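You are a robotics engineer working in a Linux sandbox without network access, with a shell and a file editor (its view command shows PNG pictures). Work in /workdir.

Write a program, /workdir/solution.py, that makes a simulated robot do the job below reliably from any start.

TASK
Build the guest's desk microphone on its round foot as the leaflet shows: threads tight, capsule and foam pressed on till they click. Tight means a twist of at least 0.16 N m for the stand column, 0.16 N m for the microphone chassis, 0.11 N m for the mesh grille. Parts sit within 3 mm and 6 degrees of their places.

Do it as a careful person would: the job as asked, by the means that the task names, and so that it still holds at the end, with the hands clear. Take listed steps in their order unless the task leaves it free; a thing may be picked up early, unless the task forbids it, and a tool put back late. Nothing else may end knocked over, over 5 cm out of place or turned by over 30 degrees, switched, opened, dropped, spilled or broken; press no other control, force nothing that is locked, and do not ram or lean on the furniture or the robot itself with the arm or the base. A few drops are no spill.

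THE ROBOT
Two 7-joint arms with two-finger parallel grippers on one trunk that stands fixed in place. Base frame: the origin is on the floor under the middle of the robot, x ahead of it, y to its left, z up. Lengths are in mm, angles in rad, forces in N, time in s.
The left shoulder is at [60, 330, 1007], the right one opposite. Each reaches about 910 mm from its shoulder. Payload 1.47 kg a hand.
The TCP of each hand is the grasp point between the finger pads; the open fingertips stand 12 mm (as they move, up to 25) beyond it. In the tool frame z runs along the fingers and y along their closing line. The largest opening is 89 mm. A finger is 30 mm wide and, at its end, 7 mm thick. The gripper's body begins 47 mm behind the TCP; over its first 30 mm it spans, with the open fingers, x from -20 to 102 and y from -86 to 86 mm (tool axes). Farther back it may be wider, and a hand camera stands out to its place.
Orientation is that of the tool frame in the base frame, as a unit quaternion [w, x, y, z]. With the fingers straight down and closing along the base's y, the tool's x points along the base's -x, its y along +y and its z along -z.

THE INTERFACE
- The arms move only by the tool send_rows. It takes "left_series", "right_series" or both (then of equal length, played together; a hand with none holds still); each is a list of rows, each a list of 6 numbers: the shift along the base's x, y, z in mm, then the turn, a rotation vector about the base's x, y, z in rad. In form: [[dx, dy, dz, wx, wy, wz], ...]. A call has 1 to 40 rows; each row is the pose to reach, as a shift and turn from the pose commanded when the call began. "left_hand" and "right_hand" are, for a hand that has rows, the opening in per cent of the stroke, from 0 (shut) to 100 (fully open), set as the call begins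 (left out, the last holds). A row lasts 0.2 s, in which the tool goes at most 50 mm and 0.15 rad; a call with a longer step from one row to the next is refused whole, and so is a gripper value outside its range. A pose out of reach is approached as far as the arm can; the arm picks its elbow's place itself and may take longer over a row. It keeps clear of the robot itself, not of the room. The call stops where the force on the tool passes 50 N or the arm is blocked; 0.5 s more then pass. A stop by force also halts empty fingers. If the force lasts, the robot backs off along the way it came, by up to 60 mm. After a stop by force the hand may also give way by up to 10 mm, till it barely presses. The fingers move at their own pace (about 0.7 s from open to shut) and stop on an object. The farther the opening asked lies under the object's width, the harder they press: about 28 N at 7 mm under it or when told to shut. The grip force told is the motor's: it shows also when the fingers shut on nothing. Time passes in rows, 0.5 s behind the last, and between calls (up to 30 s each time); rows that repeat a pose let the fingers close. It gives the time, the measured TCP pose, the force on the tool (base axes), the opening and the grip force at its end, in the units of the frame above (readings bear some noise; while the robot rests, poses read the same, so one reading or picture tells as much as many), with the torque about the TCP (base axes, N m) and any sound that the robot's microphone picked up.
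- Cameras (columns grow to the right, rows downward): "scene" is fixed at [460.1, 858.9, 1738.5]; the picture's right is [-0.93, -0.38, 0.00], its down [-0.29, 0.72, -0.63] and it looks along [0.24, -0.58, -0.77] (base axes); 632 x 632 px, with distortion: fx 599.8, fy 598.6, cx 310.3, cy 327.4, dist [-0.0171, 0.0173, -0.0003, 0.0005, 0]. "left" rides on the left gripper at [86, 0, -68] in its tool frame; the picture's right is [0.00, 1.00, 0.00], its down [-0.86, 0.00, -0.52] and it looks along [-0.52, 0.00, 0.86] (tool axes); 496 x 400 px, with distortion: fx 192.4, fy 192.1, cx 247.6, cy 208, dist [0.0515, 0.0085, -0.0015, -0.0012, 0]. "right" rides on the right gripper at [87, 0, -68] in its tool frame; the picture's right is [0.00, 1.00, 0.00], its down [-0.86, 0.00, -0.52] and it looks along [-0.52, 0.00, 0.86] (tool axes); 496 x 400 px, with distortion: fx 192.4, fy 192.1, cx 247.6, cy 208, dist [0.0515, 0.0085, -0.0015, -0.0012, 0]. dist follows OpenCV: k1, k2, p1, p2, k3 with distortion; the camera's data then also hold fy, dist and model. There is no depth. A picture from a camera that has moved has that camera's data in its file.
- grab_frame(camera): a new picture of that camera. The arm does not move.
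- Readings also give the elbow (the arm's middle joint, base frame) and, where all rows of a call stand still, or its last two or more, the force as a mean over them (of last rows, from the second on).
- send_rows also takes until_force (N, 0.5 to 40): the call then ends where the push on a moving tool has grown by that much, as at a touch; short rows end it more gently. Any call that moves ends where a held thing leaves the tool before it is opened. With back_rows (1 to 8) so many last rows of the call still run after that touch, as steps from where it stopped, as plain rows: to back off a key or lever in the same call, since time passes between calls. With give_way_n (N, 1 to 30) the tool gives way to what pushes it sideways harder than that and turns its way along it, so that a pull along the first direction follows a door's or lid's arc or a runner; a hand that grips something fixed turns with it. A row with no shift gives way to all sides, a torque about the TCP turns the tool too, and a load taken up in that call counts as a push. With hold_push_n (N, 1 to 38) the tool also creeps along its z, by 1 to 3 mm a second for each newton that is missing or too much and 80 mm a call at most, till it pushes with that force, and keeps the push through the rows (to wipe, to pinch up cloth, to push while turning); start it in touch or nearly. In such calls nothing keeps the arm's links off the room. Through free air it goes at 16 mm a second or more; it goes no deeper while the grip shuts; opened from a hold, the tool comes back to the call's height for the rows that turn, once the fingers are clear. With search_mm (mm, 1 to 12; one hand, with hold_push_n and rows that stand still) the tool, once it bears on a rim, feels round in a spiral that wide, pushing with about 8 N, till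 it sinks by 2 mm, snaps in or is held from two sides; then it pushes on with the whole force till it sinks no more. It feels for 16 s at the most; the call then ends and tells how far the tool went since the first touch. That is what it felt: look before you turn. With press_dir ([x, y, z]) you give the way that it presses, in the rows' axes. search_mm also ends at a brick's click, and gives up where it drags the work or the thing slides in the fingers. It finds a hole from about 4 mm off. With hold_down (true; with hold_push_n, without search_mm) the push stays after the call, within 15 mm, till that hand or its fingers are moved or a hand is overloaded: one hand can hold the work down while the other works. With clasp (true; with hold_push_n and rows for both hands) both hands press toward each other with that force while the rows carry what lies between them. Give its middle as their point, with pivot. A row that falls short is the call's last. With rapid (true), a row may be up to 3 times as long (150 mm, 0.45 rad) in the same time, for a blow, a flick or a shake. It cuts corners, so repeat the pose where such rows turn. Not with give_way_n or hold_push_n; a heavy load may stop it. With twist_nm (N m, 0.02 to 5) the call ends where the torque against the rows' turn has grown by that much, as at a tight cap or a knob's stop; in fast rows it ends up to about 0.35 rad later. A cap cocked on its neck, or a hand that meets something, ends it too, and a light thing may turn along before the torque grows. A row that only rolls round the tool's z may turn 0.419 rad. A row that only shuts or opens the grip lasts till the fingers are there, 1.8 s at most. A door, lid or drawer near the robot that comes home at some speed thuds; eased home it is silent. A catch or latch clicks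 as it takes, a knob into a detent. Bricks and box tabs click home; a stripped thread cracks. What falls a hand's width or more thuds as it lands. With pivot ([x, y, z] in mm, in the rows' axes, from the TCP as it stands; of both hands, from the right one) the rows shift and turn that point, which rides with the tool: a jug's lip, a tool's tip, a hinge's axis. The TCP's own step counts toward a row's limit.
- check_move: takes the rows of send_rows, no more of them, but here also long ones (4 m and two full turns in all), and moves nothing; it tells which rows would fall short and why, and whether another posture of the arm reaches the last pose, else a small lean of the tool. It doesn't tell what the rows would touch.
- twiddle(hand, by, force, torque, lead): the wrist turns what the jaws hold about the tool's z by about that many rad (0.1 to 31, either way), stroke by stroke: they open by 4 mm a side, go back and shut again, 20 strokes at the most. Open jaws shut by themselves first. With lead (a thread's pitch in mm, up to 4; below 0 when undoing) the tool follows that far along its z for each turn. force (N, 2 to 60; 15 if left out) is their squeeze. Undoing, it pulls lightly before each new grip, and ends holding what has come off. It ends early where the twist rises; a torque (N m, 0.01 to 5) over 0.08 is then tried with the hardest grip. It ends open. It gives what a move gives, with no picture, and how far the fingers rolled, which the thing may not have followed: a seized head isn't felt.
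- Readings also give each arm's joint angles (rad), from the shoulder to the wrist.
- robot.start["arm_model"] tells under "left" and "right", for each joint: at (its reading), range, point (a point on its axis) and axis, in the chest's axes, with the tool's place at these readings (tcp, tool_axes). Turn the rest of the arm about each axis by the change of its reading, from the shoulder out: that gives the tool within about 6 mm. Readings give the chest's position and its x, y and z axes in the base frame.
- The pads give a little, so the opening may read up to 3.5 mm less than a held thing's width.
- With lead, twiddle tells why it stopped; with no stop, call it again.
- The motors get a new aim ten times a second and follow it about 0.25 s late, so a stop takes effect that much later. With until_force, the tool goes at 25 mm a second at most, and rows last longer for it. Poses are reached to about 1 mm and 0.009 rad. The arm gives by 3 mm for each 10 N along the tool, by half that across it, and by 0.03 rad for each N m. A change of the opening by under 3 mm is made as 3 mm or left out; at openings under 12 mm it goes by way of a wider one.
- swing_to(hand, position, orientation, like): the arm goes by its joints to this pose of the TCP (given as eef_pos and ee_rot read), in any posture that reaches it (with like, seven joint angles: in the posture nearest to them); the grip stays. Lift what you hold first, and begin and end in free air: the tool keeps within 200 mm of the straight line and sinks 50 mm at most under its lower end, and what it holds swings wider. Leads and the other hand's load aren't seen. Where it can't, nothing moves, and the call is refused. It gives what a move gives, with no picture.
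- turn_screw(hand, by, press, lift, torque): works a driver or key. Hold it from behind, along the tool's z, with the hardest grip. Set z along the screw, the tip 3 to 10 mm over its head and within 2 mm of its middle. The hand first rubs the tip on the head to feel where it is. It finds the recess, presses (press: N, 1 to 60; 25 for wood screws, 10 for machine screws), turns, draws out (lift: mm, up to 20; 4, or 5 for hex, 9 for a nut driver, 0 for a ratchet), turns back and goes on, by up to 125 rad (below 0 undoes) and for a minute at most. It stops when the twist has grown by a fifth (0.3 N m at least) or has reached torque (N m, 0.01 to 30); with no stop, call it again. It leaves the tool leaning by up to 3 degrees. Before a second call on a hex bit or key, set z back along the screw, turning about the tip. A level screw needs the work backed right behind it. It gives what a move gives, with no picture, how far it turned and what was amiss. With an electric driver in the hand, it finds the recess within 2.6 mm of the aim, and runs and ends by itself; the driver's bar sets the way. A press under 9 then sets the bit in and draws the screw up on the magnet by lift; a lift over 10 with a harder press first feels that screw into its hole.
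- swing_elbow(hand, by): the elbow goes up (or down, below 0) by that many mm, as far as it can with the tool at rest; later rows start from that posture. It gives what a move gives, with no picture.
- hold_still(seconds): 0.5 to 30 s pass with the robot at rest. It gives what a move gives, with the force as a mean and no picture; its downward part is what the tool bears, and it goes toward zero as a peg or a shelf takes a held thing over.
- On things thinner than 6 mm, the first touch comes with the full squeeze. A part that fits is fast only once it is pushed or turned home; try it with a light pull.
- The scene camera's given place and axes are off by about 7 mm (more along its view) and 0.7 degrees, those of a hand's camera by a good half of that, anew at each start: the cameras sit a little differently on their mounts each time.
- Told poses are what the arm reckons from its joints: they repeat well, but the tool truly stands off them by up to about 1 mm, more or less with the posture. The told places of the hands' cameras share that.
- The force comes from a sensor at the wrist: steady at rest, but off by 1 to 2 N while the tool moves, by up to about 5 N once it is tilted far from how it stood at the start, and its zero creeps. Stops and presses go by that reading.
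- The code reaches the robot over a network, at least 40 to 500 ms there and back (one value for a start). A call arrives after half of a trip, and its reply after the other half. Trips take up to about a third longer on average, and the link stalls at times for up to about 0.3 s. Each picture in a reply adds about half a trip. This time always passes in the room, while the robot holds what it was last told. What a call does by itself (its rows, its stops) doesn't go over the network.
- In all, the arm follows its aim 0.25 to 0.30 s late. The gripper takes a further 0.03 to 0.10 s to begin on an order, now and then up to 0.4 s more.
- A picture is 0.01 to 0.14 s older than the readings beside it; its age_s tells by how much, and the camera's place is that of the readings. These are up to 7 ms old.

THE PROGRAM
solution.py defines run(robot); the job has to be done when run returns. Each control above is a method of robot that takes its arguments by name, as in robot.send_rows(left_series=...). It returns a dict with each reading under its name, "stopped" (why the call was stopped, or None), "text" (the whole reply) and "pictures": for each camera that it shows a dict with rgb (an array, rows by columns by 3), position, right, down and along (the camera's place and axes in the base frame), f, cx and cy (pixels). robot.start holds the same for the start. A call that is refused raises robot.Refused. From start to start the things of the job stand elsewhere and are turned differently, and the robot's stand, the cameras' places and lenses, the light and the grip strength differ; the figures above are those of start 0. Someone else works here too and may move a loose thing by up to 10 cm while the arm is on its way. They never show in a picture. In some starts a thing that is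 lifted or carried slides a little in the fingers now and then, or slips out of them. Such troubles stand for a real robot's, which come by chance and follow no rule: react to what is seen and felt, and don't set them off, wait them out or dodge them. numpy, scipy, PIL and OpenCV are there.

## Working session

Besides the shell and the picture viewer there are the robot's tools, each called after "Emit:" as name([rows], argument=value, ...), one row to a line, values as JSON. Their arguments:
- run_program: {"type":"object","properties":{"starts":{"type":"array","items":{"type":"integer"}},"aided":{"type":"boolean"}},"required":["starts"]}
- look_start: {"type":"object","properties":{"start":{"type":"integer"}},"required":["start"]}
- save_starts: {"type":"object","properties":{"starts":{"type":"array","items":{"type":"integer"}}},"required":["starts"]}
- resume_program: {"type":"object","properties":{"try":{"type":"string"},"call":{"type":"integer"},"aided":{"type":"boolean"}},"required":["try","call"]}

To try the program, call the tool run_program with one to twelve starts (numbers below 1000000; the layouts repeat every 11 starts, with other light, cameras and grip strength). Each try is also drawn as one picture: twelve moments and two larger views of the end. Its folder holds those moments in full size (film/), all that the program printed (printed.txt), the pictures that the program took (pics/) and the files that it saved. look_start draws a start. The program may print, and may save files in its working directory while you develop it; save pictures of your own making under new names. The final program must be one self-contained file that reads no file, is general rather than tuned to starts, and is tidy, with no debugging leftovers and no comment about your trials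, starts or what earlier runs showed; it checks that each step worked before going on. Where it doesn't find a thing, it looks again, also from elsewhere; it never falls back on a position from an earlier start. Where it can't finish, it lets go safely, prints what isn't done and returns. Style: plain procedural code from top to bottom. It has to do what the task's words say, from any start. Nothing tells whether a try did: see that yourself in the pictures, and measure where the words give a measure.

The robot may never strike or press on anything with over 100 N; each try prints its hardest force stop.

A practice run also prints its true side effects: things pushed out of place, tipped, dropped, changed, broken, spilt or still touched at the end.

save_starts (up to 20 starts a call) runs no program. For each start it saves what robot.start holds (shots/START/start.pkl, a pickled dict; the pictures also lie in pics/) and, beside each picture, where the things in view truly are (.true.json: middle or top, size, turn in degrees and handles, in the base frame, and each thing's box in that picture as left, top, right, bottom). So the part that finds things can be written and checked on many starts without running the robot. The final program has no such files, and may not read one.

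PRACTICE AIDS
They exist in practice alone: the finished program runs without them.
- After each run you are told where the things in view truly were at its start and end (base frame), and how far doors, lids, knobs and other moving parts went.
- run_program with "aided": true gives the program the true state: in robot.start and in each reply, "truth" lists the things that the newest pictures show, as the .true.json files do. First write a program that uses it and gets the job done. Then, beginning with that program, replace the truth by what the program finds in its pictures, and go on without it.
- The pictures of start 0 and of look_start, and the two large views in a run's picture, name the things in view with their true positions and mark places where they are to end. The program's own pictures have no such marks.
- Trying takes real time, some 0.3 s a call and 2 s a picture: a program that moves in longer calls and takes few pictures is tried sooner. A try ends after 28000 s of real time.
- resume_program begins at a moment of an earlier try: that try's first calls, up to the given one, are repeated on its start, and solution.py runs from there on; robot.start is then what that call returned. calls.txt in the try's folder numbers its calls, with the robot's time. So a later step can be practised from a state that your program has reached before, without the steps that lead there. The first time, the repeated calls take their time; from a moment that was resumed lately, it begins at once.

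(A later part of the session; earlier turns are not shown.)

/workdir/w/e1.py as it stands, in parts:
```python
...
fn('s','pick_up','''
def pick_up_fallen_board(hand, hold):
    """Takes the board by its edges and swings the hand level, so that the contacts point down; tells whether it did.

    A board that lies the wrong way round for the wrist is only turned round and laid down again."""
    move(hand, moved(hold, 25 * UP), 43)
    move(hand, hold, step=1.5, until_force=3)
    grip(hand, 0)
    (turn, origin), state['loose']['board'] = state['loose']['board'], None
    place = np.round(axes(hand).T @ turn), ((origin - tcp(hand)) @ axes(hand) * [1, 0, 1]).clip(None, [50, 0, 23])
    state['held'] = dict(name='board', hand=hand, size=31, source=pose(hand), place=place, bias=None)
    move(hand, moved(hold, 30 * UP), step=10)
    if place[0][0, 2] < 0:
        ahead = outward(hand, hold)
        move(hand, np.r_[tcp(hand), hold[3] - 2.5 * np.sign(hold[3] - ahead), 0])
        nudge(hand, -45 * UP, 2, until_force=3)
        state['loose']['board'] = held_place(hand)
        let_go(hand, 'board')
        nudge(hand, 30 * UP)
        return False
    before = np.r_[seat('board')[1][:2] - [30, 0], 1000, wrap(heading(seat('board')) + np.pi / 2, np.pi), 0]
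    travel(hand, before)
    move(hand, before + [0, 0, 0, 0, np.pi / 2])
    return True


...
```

```bash
cd /workdir; sed 's/fit_part\///; s/board //; s/pick_up_fallen_board/pf/' runs/028_start52/log.txt | grep -v -E "settle|overview|unfold" | cut -c1-175 | head -70
```

```text
   1   473    . rest/nudge r 5 [ 577.9 -338.8  925.5] F [ 0.  -0.3 -1. ] -0.02 w 26.0 q [0.7 1.3 0.9]   
   1   475 ===== board
   2   475    . withdraw/travel/move r 11 [ 429.9 -329.4 1000.2] F [ 0.  -0.4 -1.3] 0.01 w 26.0 q [ 0.6  1.1 -0.5] <-38 -373 z754 y-92 t105>  
  12   488 find foam [0, 1, 2, 3] 0.71 [ 0.7 -2.9  0.1  0. ] 
  12   488 find sleeve [0, 1, 2, 3] 0.36 [-0.2 -1.5  0.2  0. ] 
  12   488 find capsule [0, 1, 2, 3] 0.39 [ 1.  -1.6  0.1  0. ] 
  12   488 find [0, 1, 2, 3] 0.49 [-0.4 -2.3  1.1 -1.3] 
  12   488 find grille [0, 1, 2, 3] 0.38 [ 0.1 -2.   0.1  0. ] 
  13   488    . approach/travel/move r 12 [ 537.5 -329.   816. ] F [-0.2  0.  -1.3] 0.01 w 49.9 q [0.8 0.8 0.9] <-38 -373 z754 y-92 t105>  
  14   504 find [4] 0.54 [-0.9 -2.4 -1.1  1.1] 
  15   504    . approach/travel/move r 11 [ 538.2 -330.3  804.6] F [ 0.7 -0.2 -0.8] -0.01 w 49.9 q [ 0.9  0.4 -0.6] <-38 -373 z754 y-92 t105>  
  16   511 find [4, 5] 0.57 [-1.  -2.7  0.   0.5] 
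  17   511    . pick_up/pf/move r 1 [ 537.8 -330.6  801.8] F [ 0.5 -0.6 -1.4] 0.01 w 42.9 q [ 0.9  0.3 -0.6] <-38 -373 z754 y-92 t105>  
  18   520    . pick_up/pf/move r 18 [ 537.7 -330.4  780.3] F [ 0.6 -0.6 -1.2] 0.01 w 42.9 q [ 1.   0.3 -0.7] <-38 -373 z754 y-92 t105>  ['stopped in row 17 (right hand): the 
  19   524    . pick_up/pf/grip r 1 [ 537.6 -331.   781.6] F [-0.9 -2.2  1.7] 0.03 w 30.7 q [ 1.   0.3 -0.7] <-38 -375 z754 y-92 t105>  
  20   525    . pick_up/pf/move r 3 [ 537.2 -329.6  804.4] F [ 0.8 -0.7 -1.6] 0.0 w 30.7 q [ 0.9  0.4 -0.6] <-39 -374 z777 y-92 t104>  
  21   526    . pick_up/pf/move r 19 [ 537.4 -329.8  805. ] F [ 0.6 -1.  -1.4] -0.01 w 30.7 q [ 0.3  0.7 -2.7] <-56 -369 z781 y51 t89>  
  22   531    . pick_up/pf/nudge r 23 [ 538.1 -328.8  786.1] F [ 0.3 -0.4 -0.5] -0.01 w 30.7 q [ 0.4  0.7 -2.7] <-55 -369 z762 y51 t89>  ['stopped in row 12 (right hand): the 
  23   534    . pf/let_go/grip r 1 [ 538.1 -328.7  786. ] F [ 0.2 -0.5 -0.7] -0.02 w 49.9 q [ 0.4  0.7 -2.7] <-55 -368 z754 y52 t97>  
  24   535    . pick_up/pf/nudge r 3 [ 537.8 -329.5  815.4] F [ 0.4 -0.8 -0.5] -0.03 w 49.9 q [ 0.3  0.7 -2.7] <-55 -368 z754 y52 t97>  
  25   536    . approach/travel/move r 14 [ 539.3 -329.2  819.8] F [ 0.4 -0.5 -0.7] -0.02 w 49.9 q [ 0.5  0.8 -1. ] <-55 -368 z754 y52 t97>  
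  26   540 find [6] 0.49 [ 0.  -2.6 -0.2 -0.5] 
  27   540    . approach/travel/move r 10 [ 539.5 -329.9  807.8] F [ 0.1 -0.7 -0.9] -0.01 w 49.9 q [0.8 0.9 0.1] <-55 -368 z754 y52 t97>  
  28   545 find [6, 7] 0.12 [ 13.4  -6.8  20.1 -66. ] BAD
  29   545    . approach/travel/move r 9 [ 547.6 -331.7  857.1] F [ 0.6 -0.8 -0.7] -0.01 w 49.9 q [0.9 1.1 0.9] <-55 -368 z754 y52 t97>  
  30   555 find [8] 0.22 [ -1.1 -12.8  20.   56.2] BAD
  31   555    . approach/travel/move r 8 [ 531.4 -334.9  855.8] F [ 0.2 -0.2 -0.7] -0.02 w 49.9 q [1.  1.2 1.9] <-55 -368 z754 y52 t97>  
  32   560 find [9] 0.53 [ 1.7 -1.  -4.1 -4.1] BAD
  33   560    . approach/travel/move r 4 [ 542.8 -330.8  811.3] F [ 0.  -1.1 -0.5] -0.02 w 49.9 q [1.1 1.1 1.3] <-55 -368 z754 y52 t97>  
  34   565 find [10] 0.28 [ -6.7 -29.6  20.  -87.8] BAD
  34   565 TROUBLE The board: it does not stay in one place. <-55 -368 z754 y52 t97>
  35   565    . fit/free_hand/nudge r 5 [ 541.7 -330.9  871.2] F [ 0.  -0.8 -0.9] -0.03 w 49.9 q [0.9 1.2 1.4] <-55 -368 z754 y52 t97>  
  36   571    . withdraw/travel/move r 16 [ 430.5 -330.3 1000.2] F [ 0.1 -1.  -2. ] 0.0 w 49.9 q [ 0.6  1.1 -0.5] <-55 -368 z754 y52 t97>  
  46   584 find foam [11, 12, 13, 14] 0.7 [ 0.7 -2.8  0.1  0. ] 
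  46   584 find sleeve [11, 12, 13, 14] 0.35 [-0.9 -0.2  0.   0. ] 
  46   584 find capsule [11, 12, 13, 14] 0.35 [ 0.8 -1.4  0.1  0. ] 
  46   584 find [11, 12, 13, 14] 0.47 [-0.3 -2.7  1.2 -0.4] 
  46   584 find grille [11, 12, 13, 14] 0.39 [-0.1 -2.1  0.1  0. ] 
  47   584    . approach/travel/move r 9 [ 541.6 -332.6  815.5] F [ 0.  -0.7 -0.7] -0.03 w 49.9 q [ 0.5  1.  -1. ] <-55 -368 z754 y52 t97>  
  48   600 find [15] 0.2 [ 25.8   8.1  20.  -88.2] BAD
  49   600    . approach/travel/move r 21 [ 562.1 -315.1  857.1] F [ 0.2 -0.7 -1.5] -0.02 w 49.9 q [1.  1.2 1.3] <-55 -368 z754 y52 t97>  
  50   609 find [16] 0.36 [  1.6 -24.4  19.9 -74.7] BAD
  51   609    . approach/travel/move r 2 [ 536.6 -348.8  855.2] F [ 0.2 -0.4 -0.8] 0.0 w 49.9 q [0.9 1.1 1. ] <-55 -368 z754 y52 t97>  
  52   615 find [17] 0.15 [-17.2  -6.1  16.   44.2] BAD
  53   615    . approach/travel/move r 12 [ 516.7 -329.3  851.8] F [ 0.  -0.5 -1.1] -0.02 w 49.9 q [ 0.6  0.9 -0.3] <-55 -368 z754 y52 t97>  
  54   621 find [18] 0.5 [19.8  1.8 20.  89.4] BAD
  54   621 TROUBLE The board: it does not stay in one place. <-55 -368 z754 y52 t97>
  55   621    . fit/free_hand/nudge r 5 [ 516.2 -329.3  911.3] F [ 0.4 -0.4 -1.5] -0.02 w 49.9 q [ 0.5  1.  -0.2] <-55 -368 z754 y52 t97>  
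  56   627    . withdraw/travel/move r 4 [ 430.3 -330.  1000.5] F [ 0.5 -0.6 -1.4] -0.01 w 49.9 q [ 0.6  1.2 -0.5] <-55 -368 z754 y52 t97>  
  66   638 find foam [19, 20, 21, 22] 0.7 [ 0.7 -2.8  0.1  0. ] 
  66   638 find sleeve [19, 20, 21, 22] 0.36 [-0.5 -0.2  0.   0. ] 
  66   638 find capsule [19, 20, 21, 22] 0.33 [ 1.  -1.5  0.1  0. ] 
  66   638 find [19, 20, 21, 22] 0.46 [-0.1 -2.7  1.8 -0.6] 
  66   638 find grille [19, 20, 21, 22] 0.38 [ 0.2 -2.   0.1  0. ] 
  67   638    . approach/travel/move r 9 [ 540.8 -332.6  816.4] F [ 0.7 -0.6 -0.6] -0.03 w 49.9 q [ 0.5  1.  -1. ] <-55 -368 z754 y52 t97>  
  68   654 find [23] 0.2 [ 25.7   8.2  19.9 -88.1] BAD
  69   654    . approach/travel/move r 21 [ 562.5 -315.1  856.2] F [ 0.3 -0.9 -0.9] -0.03 w 49.9 q [1.  1.2 1.3] <-55 -368 z754 y52 t97>  
  70   662 find [24] 0.34 [  0.9 -25.7  19.9 -83.5] BAD
  71   662    . approach/travel/move r 2 [ 535.5 -350.8  855.7] F [ 0.3 -1.  -0.9] -0.02 w 49.9 q [0.9 1.2 1.2] <-55 -368 z754 y52 t97>  
  72   668 find [25] 0.08 [ 0.2 -6.8  6.   1.4] BAD
  72   668 TROUBLE The board: it is no longer where it was seen. <-55 -368 z754 y52 t97>
  73   668    . fit/free_hand/nudge r 5 [ 535.6 -350.7  916.3] F [ 0.4 -0.6 -1.2] -0.02 w 49.9 q [0.8 1.3 1.2] <-55 -368 z754 y52 t97>  
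  74   674    . withdraw/travel/move r 14 [ 429.7 -329.9  999.4] F [ 0.4 -0.5 -1.9] -0.01 w 49.9 q [ 0.6  1.1 -0.5] <-55 -368 z754 y52 t97>  
  84   687 find foam [26, 27, 28, 29] 0.7 [ 0.7 -2.7  0.1  0. ] 
  84   687 find sleeve [26, 27, 28, 29] 0.37 [-0.7 -0.2  0.   0. ] 
  84   687 find capsule [26, 27, 28, 29] 0.36 [ 0.4 -1.4  0.   0. ] 
  84   687 find [26, 27, 28, 29] 0.47 [-0.4 -2.6  1.1 -0.6] 
  84   687 find grille [26, 27, 28, 29] 0.39 [-0.1 -1.7  0.1  0. ] 
  85   687    . approach/travel/move r 9 [ 542.  -331.9  815.8] F [-0.1 -0.4 -0.8] -0.03 w 49.9 q [ 0.5  1.  -0.9] <-55 -368 z754 y52 t97>  
  86   702 find [30] 0.17 [24.8  6.7 20.  79.3] BAD
```

```bash
cd /workdir; cat mk.sh; wc -l src/*.py; cat src/m.py
```

```text
cd /workdir; if [ "$1" = d ]; then cat src/m.py src/v.py src/f.py src/s.py src/d.py > solution.py; else cat src/m.py src/v.py src/f.py src/s.py > solution.py; fi; python3 -c "import solution"; rm -rf __pycache__; wc -l solution.py
   72 src/d.py
  169 src/f.py
  290 src/m.py
  733 src/s.py
  197 src/v.py
   99 src/x1.py
 1560 total
"""Builds the guest's desk microphone on its round foot.

Lengths are in mm and angles in rad. A hand's pose is (x, y, z, yaw, pitch). A thing's place is
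(axes, origin), with the origin in the middle of its underside.
"""
import re

import cv2
import numpy as np
from scipy.spatial.transform import Rotation

SIDE = {'left': 1, 'right': -1}
SHOULDER = {hand: np.array([60., 330. * side, 1007.]) for hand, side in SIDE.items()}
DESK, TRAY, FOOT_TOP = 750., 754., 770.
UP = np.array([0., 0., 1.])

# The parts in the leaflet's order. 'grip' is the TCP's height over the part's underside, 'held' and 'clear' are
# the openings on the part and off it. The underside meets the work at 'mouth', is known to have gone in below
# 'entered', comes to rest at 'touch' and ends at 'seat'.
COLUMNS = 'hand radius height grip held clear mouth entered touch seat'.split()
PART = {name: dict(zip(COLUMNS, row)) for name, row in dict(
    ring=('left', 21, 10, 25, 40, 62, 795, 783, 770, 770),
    column=('left', 12, 82, 58, 24, 50, 795, 789, 784, 780),
    cube=('left', 37, 36, 44, 52, 76, 862, 792, 780, 780),
    mount=('left', 50, 42, 49, 36, 14, 862, 852, 842, 842),
    chassis=('right', 24, 88, 76, 39, 62, 862, 857.5, 853, 850),
    board=('right', 17, 54, 64, 2.3, 50, 938, 926, 905, 876),
    sleeve=('right', 24, 64, 61, 48, 70, 938, 873, 870, 870),
    capsule=('right', 18, 30, 42, 31.5, 56, 941, 935.5, 933, 932),
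    grille=('right', 24, 50, 38, 47.5, 70, 962, 940.5, 937, 934),
    foam=('right', 30, 54, 41, 54, 82, 984, 975, 940, 940),
    screen=('left', 38, 228, 215, 9, 17, 792, 778, 770, 770)).items()}

state = {}


class Trouble(Exception):
    """A step did not go as it should."""


# Shapes

def turned(vector):
    return cv2.Rodrigues(np.asarray(vector, float))[0]


def wrap(angle, period=2 * np.pi):
    return (angle + period / 2) % period - period / 2


def drum(radius, bottom, top, bore=0., top_radius=None, at=(0, 0, 0), turn=(0, 0, 0)):
    return dict(radii=(radius, top_radius or radius), bore=bore, low=np.array([-1e3, -1e3, bottom]),
                high=np.array([1e3, 1e3, top]), at=np.array(at, float), turn=turned(turn))


def block(low, high, yaw=0.):
    return dict(low=np.minimum(low, high) * 1., high=np.maximum(low, high) * 1., at=np.zeros(3), turn=turned((0, 0, yaw)))


QUARTERS = np.arange(4) * np.pi / 2
CORDS = [block((21, 19 * side, 35.5), (41, 22 * side, 38.5), a + .448 * side) for a in QUARTERS for side in (1, -1)]
SHAPE = dict(
    tray=[block((-160, -110, 0), (160, 110, 8))],
    foot=[drum(78, 0, 16), drum(78, 16, 20, top_radius=73.2), drum(4.3, 20, 44.5), block((53, -10.4, 20), (67.2, 10.4, 39.5))],
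    ring=[drum(20.8, 0, 10, bore=5.3)],
    column=[drum(11.4, 0, 62.7), drum(4, 62.7, 81.7)],
    cube=[block((-26, -26, 0), (26, 26, 36)), drum(12.8, 0, 36)],
    mount=[drum(50, 30, 42, bore=46.3), drum(28.5, 33.5, 41, bore=26), drum(13.4, 0, 9), *CORDS,
           *[block((13.4, -3.8, 0), (50, 3.8, 3), a) for a in QUARTERS + np.pi / 4],
           *[block((47, -3.8, 3), (50, 3.8, 30), a) for a in QUARTERS + np.pi / 4]],
    chassis=[drum(24, 0, 20), drum(20.7, 20, 26), *[block((13.6, -5.5, 26), (19.3, 5.5, 85), a) for a in (0, np.pi)]],
    board=[block((-15.5, -1, 0), (15.5, 1, 54))],
    sleeve=[drum(24, 0, 63.5, bore=21)],
    capsule=[drum(18.2, 6, 14.3), drum(15.8, 14.3, 29)],
    grille=[drum(23.7, 0, 7), drum(23.3, 7, 45.3), drum(23.3, 45.3, 49.5, top_radius=21)],
    foam=[drum(29.2, 0, 46.5)],
    screen=[block((-3, -5, 0), (3, 5, 22)), drum(6.7, 22, 50), drum(3, 50, 152),
            drum(38, -4.5, 4.5, at=(0, 0, 190), turn=(0, np.pi / 2, 0))])
SHAPE['socket'] = SHAPE['foot'][3:]


def standing(x, y, yaw=0., level=TRAY):
    return turned((0, 0, yaw)), np.array([x, y, level], float)


def shifted(place, shift=(0, 0, 0), turn=(0, 0, 0)):
    """A place moved and turned in its own axes."""
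    return place[0] @ turned(turn), place[1] + place[0] @ shift


def heading(place):
    return np.arctan2(place[0][1, 0], place[0][0, 0])


def seat(name):
    """Where a part belongs."""
    return shifted(state['foot'], (60 * (name == 'screen'), 0, PART[name]['seat'] - DESK), state['spin'].get(name, 0) * UP)


def things(*skipped):
    """The shapes and places of what is known to stand on the desk."""
    places = {'foot': state['foot'], **state['loose'], **{name: seat(name) for name in state['built']}}
    return [(SHAPE[name], place) for name, place in places.items() if place and name not in skipped]


def distance(solids, place, points):
    """How near the nearest of the points comes to a thing."""
    gaps = []
    for solid in solids:
        local = ((points - place[1]) @ place[0] - solid['at']) @ solid['turn']
        beyond = np.maximum(solid['low'] - local, local - solid['high'])
        if 'radii' in solid:
            beyond[..., 0] = np.hypot(local[..., 0], local[..., 1]) - max(solid['radii'])
        gaps.append((beyond.clip(0) ** 2).sum(-1))
    return np.sqrt(np.min(gaps, 0))


# Moving

def tool_axes(yaw, pitch=0.):
    """Fingers down, the camera toward yaw, the fingers swung toward the camera's side by pitch."""
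    c, s, cp, sp = np.cos(yaw), np.sin(yaw), np.cos(pitch), np.sin(pitch)
    return np.array([[c * cp, s, c * sp], [s * cp, -c, s * sp], [sp, 0, -cp]])


def tcp(hand):
    return np.array(state['reply'][hand + '_eef_pos'], float)


def axes(hand):
    return Rotation.from_quat(np.roll(state['reply'][hand + '_ee_rot'], -1)).as_matrix()


def width(hand):
    return state['reply'][hand + '_grip_width']


def push(hand):
    return state['reply'][hand + '_ft_force'][2]


def fingertip(opening):
    """How far the fingertips stand beyond the TCP."""
    return np.interp(opening, [0, 30, 48, 59, 75, 89], [24.5, 24, 22.8, 21, 17, 12])


def outward(hand, spot):
    return np.arctan2(spot[1] - SHOULDER[hand][1], spot[0] - SHOULDER[hand][0])


def pose(hand):
    spot, turn = tcp(hand), axes(hand)
    ahead = outward(hand, spot)
    yaw = ahead + wrap(np.arctan2(turn[0, 1], -turn[1, 1]) - ahead)
    return np.r_[spot, yaw, np.arctan2(turn[2, 0], -turn[2, 2])]


def moved(goal, shift):
    return np.r_[goal[:3] + shift, goal[3:]]


def reachable(hand, goal, stretch=637., twist=2.65):
    along = tool_axes(*goal[3:])[:, 2]
    wrist = np.asarray(goal[:3]) - 247 * along - SHOULDER[hand]
    axial = wrist @ along
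    return (np.hypot(axial, np.linalg.norm(wrist - axial * along) - 76) < stretch
            and abs(goal[3] - outward(hand, goal)) < twist)


def least_pitch(hand, spot, yaw, pitches=(0, .15, .3, .45, .6)):
    return next((pitch for pitch in pitches if reachable(hand, [*spot, yaw, pitch])), pitches[-1])


def send(hand, rows, opening=None, **options):
    """Sends rows; a stop that was not asked for is a trouble."""
    asked = bool(options)
    if opening is not None:
        options[hand + '_hand'] = float(np.clip(opening / .89, 0, 100))
    options[hand + '_series'] = np.asarray(rows, float).tolist()
    reply = state['reply'] = state['robot'].send_rows(**options)
    for sound in re.findall('snap|click|pop', ' '.join(re.findall('heard:.*', reply['text']))):
        state['clicked'] = sound != 'pop'
    slipped = 'left the tool' in (reply['stopped'] or '')
    if state['held'] and not still_held(slipped):
        let_go(state['held']['hand'], state['held']['name'])
        raise Trouble('it slipped out of the fingers')
    if reply['stopped'] and not asked and not slipped:
        raise Trouble(reply['stopped'])
    if 'out of reach' in reply['text']:
        raise Trouble('the arm fell short of its goal')
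    return reply


def between(start, goals, step, turn):
    poses = []
    for goal in np.atleast_2d(np.asarray(goals, float)):
        change = goal - start
        count = int(np.ceil(max(1e-3, np.linalg.norm(change[:3]) / step, np.linalg.norm(change[3:]) / turn)))
        poses += [start + change * (k + 1) / count for k in range(count)]
        start = goal
    return poses


def move(hand, goals, opening=None, step=40., **options):
    """Goes through the poses in straight lines, and tells whether it was stopped."""
    poses = between(pose(hand), goals, step, .135)
    for _ in range(12):
        rows = [np.zeros(6)]
        for goal in between(pose(hand), poses[:38], 48, .14)[:40]:
            turn = Rotation.from_matrix(tool_axes(*goal[3:]) @ axes(hand).T).as_rotvec()
            if np.linalg.norm(turn - rows[-1][3:]) > np.pi:
                turn *= 1 - 2 * np.pi / np.linalg.norm(turn)
            rows.append(np.r_[goal[:3] - tcp(hand), turn])
        stopped = send(hand, rows[1:], opening, **options)['stopped']
        if stopped and 'left the tool' not in stopped:
            return True
        reached = np.linalg.norm((poses[:38] - pose(hand)) * [1, 1, 1, 100, 100], axis=1).argmin()
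        poses = poses[reached if stopped else 38:]
        if not poses:
            return False
    raise Trouble('the move is stopped again and again')


def nudge(hand, shift, step=15., **options):
    """Shifts the commanded pose, and tells whether it was stopped."""
    count = int(np.linalg.norm(shift) // step) + 1
    return bool(send(hand, np.outer(np.arange(1, count + 1) / count, np.r_[shift, 0, 0, 0]), **options)['stopped'])


def grip(hand, opening):
    send(hand, [np.zeros(6)], opening)


def roll(hand, angle, sink=0., step=.39, **options):
    """Turns the upright hand about its own axis, anticlockwise seen from above, and tells whether it was stopped."""
    count = int(abs(angle) // step) + 1
    return bool(send(hand, np.outer(np.arange(1, count + 1) / count, [0, 0, -sink, 0, 0, angle]), **options)['stopped'])


def hand_spheres(opening):
    """The hand as spheres in its own axes: x, y, z, radius."""
    spheres = [(60, 0, -85, 18), (95, 0, -82, 19), (-42, 0, -100, 20), (0, 0, -190, 42), (0, 0, -240, 45)]
    for side in (1, -1):
        spheres += [(x, side * (opening / 2 + 5), z, 7) for x in (-9, 9) for z in (17, 2, -13)]
        spheres += [(0, side * (opening / 2 + 18), -30, 15), (0, side * (38 + .42 * opening), -58, 16),
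                    (0, side * 20, -68, 24), (0, side * 24, -100, 30), (0, side * 16, -145, 38)]
    return np.array(spheres, float)


def clearance(poses, spheres, *skipped):
    """The least gap, over these poses, to the known things and to all that stands behind the trays."""
    centres = np.array([p[:3] + spheres[:, :3] @ tool_axes(*p[3:]).T for p in poses])
    behind = np.hypot((state['far'] - centres[..., 0]).clip(0), (centres[..., 2] - 930).clip(0))
    gaps = [behind] + [distance(solids, place, centres) for solids, place in things(*skipped)]
    return (np.min(gaps, 0) - spheres[:, 3]).min()


def route(hand, goal, spheres):
    """The shortest of some simple ways to a pose that keeps clear of the things; else the clearest."""
    start, ways = pose(hand), []
    for level in [start[2], start[2] + 30, *np.arange(goal[2], 1080, 30)]:
        first, last = np.r_[start[:2], level, start[3:]], np.r_[goal[:2], level, goal[3:]]
        ways += [[last], [first, last]]
        for lane in min(start[0], goal[0]) - np.array([0, 50, 100, 160]):
            ways.append([first, np.r_[lane, first[1:]], np.r_[lane, last[1:]], last])
            ways.append([np.r_[lane, first[1:]], np.r_[lane, last[1:]], last])
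    ways = [[b for a, b in zip([start] + way, way + [goal]) if np.abs(a - b).max() > .01] or [goal] for way in ways]
    ways = [way for way in ways if all(reachable(hand, p, 645, 2.9) for p in way[:-1])] + [[goal]]
    ways.sort(key=lambda way: len(between(start, way, 10, .035)))
    wanted = min(20., clearance([start, goal], spheres) - 1)
    gaps = []
    for way in ways:
        gaps.append(clearance(between(start, way, 15, .14), spheres))
        if gaps[-1] >= wanted:
            break
    return ways[np.argmax(gaps)]


def travel(hand, goal, opening=None):
    """Goes to a pose, round the things in the way."""
    spheres = hand_spheres(max(opening or 0, width(hand)))
    if state['held'] and state['held']['hand'] == hand:
        part, (turn, origin) = PART[state['held']['name']], state['held']['place']
        rim = [(part['radius'] * np.cos(a), part['radius'] * np.sin(a), z) for a in np.arange(12) * np.pi / 6 for z in (0, part['height'])]
        spheres = np.r_[spheres, np.c_[rim @ turn.T + origin, np.full(24, 2)]]
    move(hand, route(hand, np.asarray(goal, float), spheres), opening, 25 if state['held'] else 40)


def withdraw(hand):
    travel(hand, [430, 330 * SIDE[hand], 1000, 0, .2])
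```

```bash
cd /workdir; cat src/v.py src/f.py
```

```text
# Seeing

def picture(hand):
    view = dict(state['robot'].grab_frame(camera=hand)['pictures'][hand])
    view.update(hand=hand, tcp=tcp(hand), axes=axes(hand), width=width(hand))
    return prepare(view)


def prepare(view):
    view['smooth'] = cv2.GaussianBlur(np.float32(view['rgb']), (0, 0), .8)
    slope = np.stack([cv2.Scharr(view['smooth'], -1, *d, scale=1 / 32) for d in ((1, 0), (0, 1))], -1)
    size = np.linalg.norm(slope, axis=-1)
    slope = np.take_along_axis(slope, size.argmax(-1)[..., None, None], 2)[:, :, 0]
    view['slope'] = slope / (size.max(-1)[..., None] + 3)
    half, tip = view['width'] / 2, fingertip(view['width'])
    view['fingers'] = [block((-24, -54, -100), (24, 54, -45))]
    for side in (1, -1):
        view['fingers'] += [block((-16, side * (half - 1), -47), (16, side * (half + 15), tip + 1)),
                            block((-20, side * (half + 5), -80), (20, side * (half + 50), -12))]
    return view


def camera(view):
    """The camera's axes (as rows) and place, with the measured error of its mount taken out."""
    error = state['mount'][view['hand']]
    told = np.array([view['right'], view['down'], view['along']], float)
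    return turned(error[3:]) @ told, view['position'] + error[:3] @ told


def project(view, points):
    turn, place = camera(view)
    x, y, depth = np.moveaxis((points - place) @ turn.T, -1, 0)
    x, y = np.where(depth > 5, [x, y] / np.maximum(depth, 5), 3).clip(-3, 3)
    k1, k2, p1, p2, k3 = view['dist']
    r = x * x + y * y
    gain = 1 + r * (k1 + r * (k2 + r * k3))
    gain = np.where(r < 4, gain, 3)
    u = x * gain + 2 * p1 * x * y + p2 * (r + 2 * x * x)
    v = y * gain + p1 * (r + 2 * y * y) + 2 * p2 * x * y
    return np.stack([u * view['f'] + view['cx'], v * view['fy'] + view['cy']], -1)


def sample(image, pixels):
    flat = np.float32(pixels).reshape(-1, 2)
    grid = np.resize(flat, (len(flat) // 1000 + 1, 1000, 2))
    values = cv2.remap(image, grid, None, cv2.INTER_LINEAR).reshape(-1, *image.shape[2:])
    return values[:len(flat)].reshape(pixels.shape[:-1] + image.shape[2:])


def hidden(solids, points, eye):
    """Which points the solids hide from the eye."""
    blocked = np.zeros(len(points), bool)
    for solid in solids:
        start = (points - solid['at']) @ solid['turn']
        ray = (eye - points) @ solid['turn'] + 1e-9
        cuts = np.sort([(solid['low'] + .3 - start) / ray, (solid['high'] - .3 - start) / ray], 0)
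        enter, leave = cuts[0].max(1).clip(0), cuts[1].min(1).clip(None, 1)
        hit = enter < leave
        if 'radii' in solid:
            nearest = -(start * ray)[:, :2].sum(1) / (ray[:, :2] ** 2).sum(1)
            radii = [np.linalg.norm((start + ray * t[:, None])[:, :2], axis=1) for t in (nearest.clip(enter, leave), enter, leave)]
            hit &= (radii[0] < min(solid['radii']) - .3) & (np.maximum(radii[1], radii[2]) > solid['bore'] + .3)
        blocked |= hit
    return blocked


def outline(solids, eye, spacing=2.):
    """Points on the edges and contours that the eye sees, with their directions."""
    points, ways, circles = [], [], set()
    for solid in solids:
        low, high, lines, curves = solid['low'], solid['high'], [], []
        if 'radii' in solid:
            (below, above), bore = solid['radii'], solid['bore']
            for radius, level in (below, low[2]), (above, high[2]), (bore, low[2]), (bore, high[2]):
                if (radius, level + solid['at'][2]) in circles:
                    continue
                circles.add((radius, level + solid['at'][2]))
                angle = np.linspace(0, 2 * np.pi, int(2 * np.pi * radius / spacing), endpoint=False)
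                c, s, zero = np.cos(angle), np.sin(angle), 0 * angle
                curves.append((np.c_[radius * c, radius * s, zero + level], np.c_[-s, c, zero]))
            x, y, z = (eye - solid['at']) @ solid['turn']
            cosine = (below + (above - below) * (z - low[2]) / (high[2] - low[2])) / (np.hypot(x, y) + 1e-9)
            for angle in np.arctan2(y, x) + np.arccos(cosine) * np.array([1, -1]) if abs(cosine) < 1 else ():
                out = np.array([np.cos(angle), np.sin(angle)])
                lines.append((np.r_[below * out, low[2]], np.r_[above * out, high[2]]))
        else:
            corners = [np.where([k & 1, k & 2, k & 4], high, low) for k in range(8)]
            lines = [(corners[k], corners[k | bit]) for k in range(8) for bit in (1, 2, 4) if not k & bit]
        for a, b in lines:
            length = np.linalg.norm(b - a)
            steps = np.arange(spacing / 2, length, spacing)[:, None]
            curves.append((a + (b - a) * steps / length, (b - a) / length + 0 * steps))
        points += [p @ solid['turn'].T + solid['at'] for p, _ in curves]
        ways += [w @ solid['turn'].T for _, w in curves]
    points, ways = np.vstack(points), np.vstack(ways)
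    seen = ~hidden(solids, points, eye)
    return points[seen], ways[seen]


def in_sight(view, points, others=()):
    eye, pixels = camera(view)[1], project(view, points)
    seen = ((pixels > 4) & (pixels < np.array(view['rgb'].shape[1::-1]) - 5)).all(-1)
    for solids, (turn, origin) in [(view['fingers'], (view['axes'], view['tcp'])), *others]:
        seen &= ~hidden(solids, (points - origin) @ turn, (eye - origin) @ turn)
    return seen


def edges(view, solids, place, others=()):
    """The visible edge points of a thing in its own axes, and the normals of their pictures."""
    turn, origin = place
    eye = (camera(view)[1] - origin) @ turn
    points, ways = outline(solids, eye, np.linalg.norm(eye) / 100)
    seen = in_sight(view, points @ turn.T + origin, others)
    points, ways = points[seen], ways[seen]
    along = project(view, (points + ways * .5) @ turn.T + origin) - project(view, points @ turn.T + origin)
    return points, along[:, ::-1] * [1, -1] / (np.linalg.norm(along, axis=1, keepdims=True) + 1e-9)


def support(view, solids, place, shifts, others=()):
    """For each shift of the thing, the sum of the picture's agreement with its edges; and the number of edge points."""
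    points, normals = edges(view, solids, place, others)
    slope = sample(view['slope'], project(view, points @ place[0].T + place[1] + shifts[:, None]))
    agreement = np.abs((slope * normals).sum(-1)) - np.abs(slope[..., 0] * normals[:, 1] - slope[..., 1] * normals[:, 0])
    return agreement.sum(-1), len(points)


def nearest_edges(view, pixels, normals, reach):
    """The strongest edge on each normal, as an offset in pixels and a weight."""
    steps = np.arange(-reach - 1, reach + 1.1, .5)
    profile = sample(view['smooth'], pixels[:, None] + normals[:, None] * steps[:, None])
    rise = np.linalg.norm(profile[:, 2:] - profile[:, :-2], axis=-1)
    rise = cv2.blur(rise, (3, 1))
    peaks = (rise[:, 1:-1] >= rise[:, :-2]) & (rise[:, 1:-1] > rise[:, 2:])
    best = (rise[:, 1:-1] * peaks * np.exp(-.5 * (steps[2:-2] / reach) ** 2)).argmax(1)
    a, b, c = (rise[np.arange(len(best)), best + k] for k in range(3))
    offset = steps[best + 2] + (.25 * (c - a) / (2 * b - a - c + 1e-6)).clip(-.5, .5)
    return offset, peaks.any(1) * b ** 2 / (b ** 2 + 100)


def normal_equations(view, solids, place, reach, others=()):
    """Least squares of one picture's edges for the thing's place and the camera's mount."""
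    points, normals = edges(view, solids, place, others)
    if len(points) < 5:
        return np.zeros((12, 12)), np.zeros(12)
    pixels = project(view, points @ place[0].T + place[1])
    offset, weight = nearest_edges(view, pixels, normals, reach)
    slopes, mount = [], state['mount'][view['hand']]
    for change in np.diag([.1, .1, .1, .001, .001, .001] * 2):
        turn, origin = shifted(place, change[:3], change[3:6])
        state['mount'][view['hand']] = mount + change[6:]
        slopes.append(((project(view, points @ turn.T + origin) - pixels) * normals).sum(1) / change.sum())
    state['mount'][view['hand']] = mount
    slopes = np.array(slopes)
    weight = weight / (1 + (offset / (.35 * reach)) ** 2)
    return slopes * weight @ slopes.T, slopes * weight @ offset


def refine(views, solids, place, freedom, others=(), reaches=(3, 3, 2, 2, 1.5, 1.5)):
    """Fits a thing's edges to the pictures; freedom is how far it may shift and turn in its own axes."""
    stiffness, total = 1 / np.maximum(freedom, 1e-6) ** 2, np.zeros(6)
    for reach in reaches:
        sums = [normal_equations(view, solids, place, reach, others) for view in views]
        change = np.linalg.solve(sum(s[0][:6, :6] for s in sums) + np.diag(stiffness), sum(s[1][:6] for s in sums) - stiffness * total)
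        place, total = shifted(place, change[:3], change[3:]), total + change
    return place


def agreement(views, solids, place, others=(), shifts=np.zeros((1, 3))):
    sums = [support(view, solids, place, shifts, others) for view in views]
    return sum(s[0] for s in sums) / (sum(s[1] for s in sums) + 10)


def level_grid(span_x, span_y, step):
    x, y = np.mgrid[-(span_x // step):span_x // step + 1, -(span_y // step):span_y // step + 1] * step
    return np.c_[x.ravel(), y.ravel(), np.zeros(x.size)]


def fit_mount(views, solids, place, others=()):
    """Finds how the camera sits on its hand, and the foot's place, from pictures of the foot at several poses."""
    hand = views[0]['hand']
    state['mount'][hand] = np.zeros(6)
    layers = [level_grid(27, 27, 1.5) + z * UP for z in np.arange(-27, 27.1, 1.5)]
    layer = max(layers, key=lambda shifts: sum(agreement([view], solids, place, others, shifts).max() for view in views[::2]))
    seen = [layer[agreement([view], solids, place, others, layer).argmax()] for view in views]
    rows = [np.c_[np.eye(3)[:, :2], -camera(view)[0].T] for view in views]
    rough = np.linalg.lstsq(np.vstack(rows), np.hstack(seen), rcond=None)[0]
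    place, total = (place[0], place[1] + np.r_[rough[:2], 0]), np.r_[np.zeros(6), rough[2:], np.zeros(3)]
    stiffness = 1 / np.array([50, 50, .1, 1e-6, 1e-6, .3, 3, 3, 3, .004, .004, .004]) ** 2
    for reach in (3, 3, 2, 2, 2, 1.5, 1.5, 1.5):
        state['mount'][hand] = total[6:]
        sums = [normal_equations(view, solids, place, reach, others) for view in views]
        change = np.linalg.solve(sum(s[0] for s in sums) + np.diag(stiffness), sum(s[1] for s in sums) - stiffness * total)
        place, total = shifted(place, change[:3], change[3:6]), total + change
    state['mount'][hand] = total[6:]
    return place


# Finding

def filling(solids, count=70):
    """Points spread evenly through the solids."""
    points = []
    for solid in solids:
        reach = max(solid.get('radii', [1e3]))
        low, high = np.maximum(solid['low'], [-reach, -reach, -1e3]), np.minimum(solid['high'], [reach, reach, 1e3])
        inner = np.random.default_rng(0).uniform(low, high, (int(np.prod(high - low) ** .67) + 5, 3))
        if 'radii' in solid:
            radius = np.hypot(inner[:, 0], inner[:, 1])
            inner = inner[(radius < reach) & (radius >= solid['bore'])]
        points.append(inner @ solid['turn'].T + solid['at'])
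    points = np.vstack(points)
    return points[np.linspace(0, len(points) - 1, count).astype(int)]


# The piece of each thing that has its look; hues as middle, spread and least saturation; the turn after which
# a part that is not round looks the same.
LOOK = dict(SHAPE, cube=[drum(26, 33, 36, bore=14)], mount=CORDS, capsule=SHAPE['capsule'][1:],
            screen=[drum(4, 24, 46), drum(1, 46, 100)], contacts=[block((-11, -1, 1.5), (11, 1, 6.5))])
FILLING = {name: filling(solids) for name, solids in LOOK.items()}
HUE = dict(ring=(20, 11, .5), cube=(172, 18, .25), board=(135, 28, .25), sleeve=(221, 14, .45), capsule=(48, 13, .3),
           foam=(0, 10, .55), contacts=(75, 35, .2))
PERIOD = dict(cube=np.pi / 2, mount=np.pi / 2, chassis=np.pi, board=np.pi, screen=np.pi)
# The board and the screen lean in the slots that hold them on their trays.
LEAN = dict(board=(.05, 0, 0), screen=(0, .03, 0))


def likeness(view, name):
    """For each pixel, from 0 to 1, whether it has the look of that thing."""
    if name not in view:
        rgb = view['smooth'] / state['white'][view['hand']]
        grey = rgb.mean(-1) / np.percentile(rgb.mean(-1), 92)
        hue, saturation, _ = cv2.split(cv2.cvtColor(np.float32(rgb), cv2.COLOR_RGB2HSV))
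        if name in HUE:
            middle, spread, least = HUE[name]
            like = (np.abs(wrap(hue - middle, 360)) < spread) & (saturation > least)
        elif name == 'tray':
            like = (grey > .7) & (saturation < .2)
        elif name == 'mount':
            like = cv2.morphologyEx(rgb @ [2, -1, -1] / (rgb.sum(-1) + 50), cv2.MORPH_TOPHAT, np.ones((11, 11))) * 12 - .3
        elif name == 'socket':
            like = ((.55 - grey) * 5) * (saturation < .35)
        elif name == 'screen':
            like = (cv2.morphologyEx(grey, cv2.MORPH_BLACKHAT, np.ones((17, 17))) * 5 - .2) * (saturation < .35) * (grey < .55)
        elif name == 'grille':
            pits = cv2.morphologyEx(grey, cv2.MORPH_BLACKHAT, np.ones((7, 7)))
            like = cv2.blur(np.float32((pits > .05) & (saturation < .2)), (7, 7)) * 3
        else:
            soft = cv2.GaussianBlur(rgb, (0, 0), 1.2)
            warmth = 1.5 * (soft @ [1, 1, -2]) / (soft.sum(-1) + 50)
            like = ((warmth - .008) * 50) * (saturation < .22) * (grey > .3)
        view[name] = np.float32(like).clip(0, 1)
    return view[name]


def coverage(views, name, place, others=(), shifts=np.zeros((1, 3))):
    """For each shift of the thing, how much of it lies on pixels that have its look. The capsule's top may glare."""
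    others = list(others) + [([drum(15.8, 28, 29)], place)] * (name == 'capsule')
    points, total, count = FILLING[name] @ place[0].T + place[1], np.zeros(len(shifts)), 3
    for view in views:
        seen = points[in_sight(view, points, others)]
        total, count = total + sample(likeness(view, name), project(view, seen + shifts[:, None])).sum(-1), count + len(seen)
    return total / count


def best_place(views, name, places, shifts, others=()):
    scores = np.array([agreement(views, SHAPE[name], place, others, shifts) + .6 * coverage(views, name, place, others, shifts)
                       for place in places])
    which, where = np.unravel_index(scores.argmax(), scores.shape)
    return places[which][0], places[which][1] + shifts[where]


def fit_score(views, name, place, others=()):
    return agreement(views, SHAPE[name], place, others)[0] * coverage(views, name, place, others)[0]


def peaks(spots, heat, count):
    found, heat = [], heat.copy()
    least = max(.5 * heat.max(), .05)
    while len(found) < count and heat.max() > least:
        found.append(spots[heat.argmax()])
        heat[np.linalg.norm(spots - found[-1], axis=1) < 25] = -1
    return found


def find_tray(views, hand):
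    """A tray is a light oblong with a darker desk all round it."""
    spots = level_grid(160, 200, 8) + [620, 300 * SIDE[hand], DESK + 4]
    border = np.array([(x, y, 0) for x in np.linspace(-1, 1, 9) for y in np.linspace(-1, 1, 7) if max(abs(x), abs(y)) == 1])
    best = (-np.inf, None)
    for yaw in np.radians(np.arange(-114, -65, 4)):
        inner, outer = ([sample(likeness(view, 'tray'), project(view, spots[:, None] + (border * size) @ turned((0, 0, yaw)).T))
                         for view in views] for size in ((150, 100, 0), (170, 120, 0)))
        heat = np.mean(inner, (0, 2)) - np.mean(outer, (0, 2))
        if heat.max() > best[0]:
            best = (heat.max(), standing(*spots[heat.argmax(), :2], yaw, DESK))
    places = [shifted(best[1], z * UP, a * UP) for z in (-8, -4, 0, 4, 8) for a in (-.04, -.02, 0, .02, .04)]
    place = refine(views, SHAPE['tray'], best_place(views, 'tray', places, level_grid(10, 10, 2.5)), [5, 5, 5, 0, 0, .05])
    return place if best[0] > .25 else None


def floor_at(spot):
    for turn, origin in state['trays'].values():
        if (np.abs((spot - origin) @ turn)[:2] < (160, 110)).all():
            return TRAY
    return FOOT_TOP if state['foot'] and np.linalg.norm((state['foot'][1] - spot)[:2]) < 75 else DESK


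def find_foot(views, middle, span):
    """The foot's place, looked for within span of the middle."""
    disc, shifts, place = SHAPE['foot'][:2], level_grid(span, span, 3), standing(*middle[:2], 0, DESK)
    shift = shifts[np.hstack([agreement(views, disc, place, (), some) for some in np.array_split(shifts, 10)]).argmax()]
    place = refine(views, disc, shifted(place, shift), [3, 3, 2, 0, 0, 0])
    places = [shifted(place, turn=a * UP) for a in np.radians(np.arange(0, 360, 2))]
    place = max(places, key=lambda p: agreement(views, SHAPE['foot'][3:], p)[0]
                + np.mean([sample(likeness(view, 'socket'), project(view, p[1] + p[0] @ [60, 0, 32])) for view in views]))
    place = refine(views, SHAPE['foot'], place, [3, 3, 2, 0, 0, .1])
    return (place[0], np.r_[place[1][:2], DESK]) if agreement(views, SHAPE['foot'], place)[0] > .35 else None


def find_standing(views, name, spots):
    """How well a standing part fits near these spots, and its best place there."""
    others = things(name) + [([drum(2000, 0, 15)], standing(0, 0))] * (name == 'board')
    spots = np.c_[spots[:, :2], np.full(len(spots), TRAY)]
    for solids, place in things(name, 'foot'):
        spots = spots[np.min([distance(solids, place, spots + z * UP) for z in (5, 35)], 0) > 5]
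    weights = [in_sight(view, spots + FILLING[name].mean(0), others) for view in views]
    heat = sum(weight * sample(likeness(view, name), project(view, spots[:, None] + FILLING[name][::2])).mean(-1)
               for view, weight in zip(views, weights)) / (np.sum(weights, 0) + .2)
    lean = np.array(LEAN.get(name, (0, 0, 0)))
    best = (0., None)
    for spot in peaks(spots, heat, 3):
        places = [shifted(standing(*spot[:2], yaw, floor_at(spot)), turn=side * lean)
                  for yaw in np.arange(0, PERIOD.get(name, .1), .131) for side in ((-1, 0, 1) if name in LEAN else [0])]
        place = best_place(views, name, places, level_grid(12, 12, 2), others)
        place = best_place(views, name, [place], level_grid(5, 5, .7), others)
        place = refine(views, SHAPE[name], place, [2, 2, .3, *(lean[:2] + lean.max()) / 2, .1 * (name in PERIOD)], others)
        best = max(best, (fit_score(views, name, place, others), place), key=lambda found: found[0])
    return best


def lies(place):
    return place[0][2, 2] < .5


def find_fallen_board(views, spots):
    """How well the board fits lying near these spots, flat or propped up at one end, and its best place there."""
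    others, spots, best = things('board'), np.c_[spots[:, :2], np.full(len(spots), TRAY + 3)], (0., None)
    heat = np.max([sample(likeness(view, 'board'), project(view, spots[:, None] + level_grid(20, 20, 8))).mean(-1) for view in views], 0)
    for spot in peaks(spots, heat, 3):
        middles = [shifted(standing(*spot[:2], yaw, floor_at(spot) + 1 + 27 * abs(slope)), turn=(np.pi / 2 + slope, 0, 0))
                   for yaw in np.arange(0, np.pi, .131) for slope in (-.26, 0, .26)]
        place = best_place(views, 'board', [shifted(middle, -27 * UP) for middle in middles], level_grid(20, 20, 2), others)
        for _ in range(2):
            place = refine(views, SHAPE['board'], place, [3, 3, 3, .1, .1, .1], others)
        ends = place, shifted(place, 54 * UP, (0, np.pi, 0))
        place = max(ends, key=lambda end: coverage(views, 'contacts', end, others)[0])
        if coverage(views, 'contacts', place, others)[0] > .3:
            best = max(best, (fit_score(views, 'board', place, others), place), key=lambda found: found[0])
    return best


def find_part(views, name, spots):
    best = find_standing(views, name, spots)
    return max(best, find_fallen_board(views, spots), key=lambda found: found[0]) if name == 'board' else best
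```

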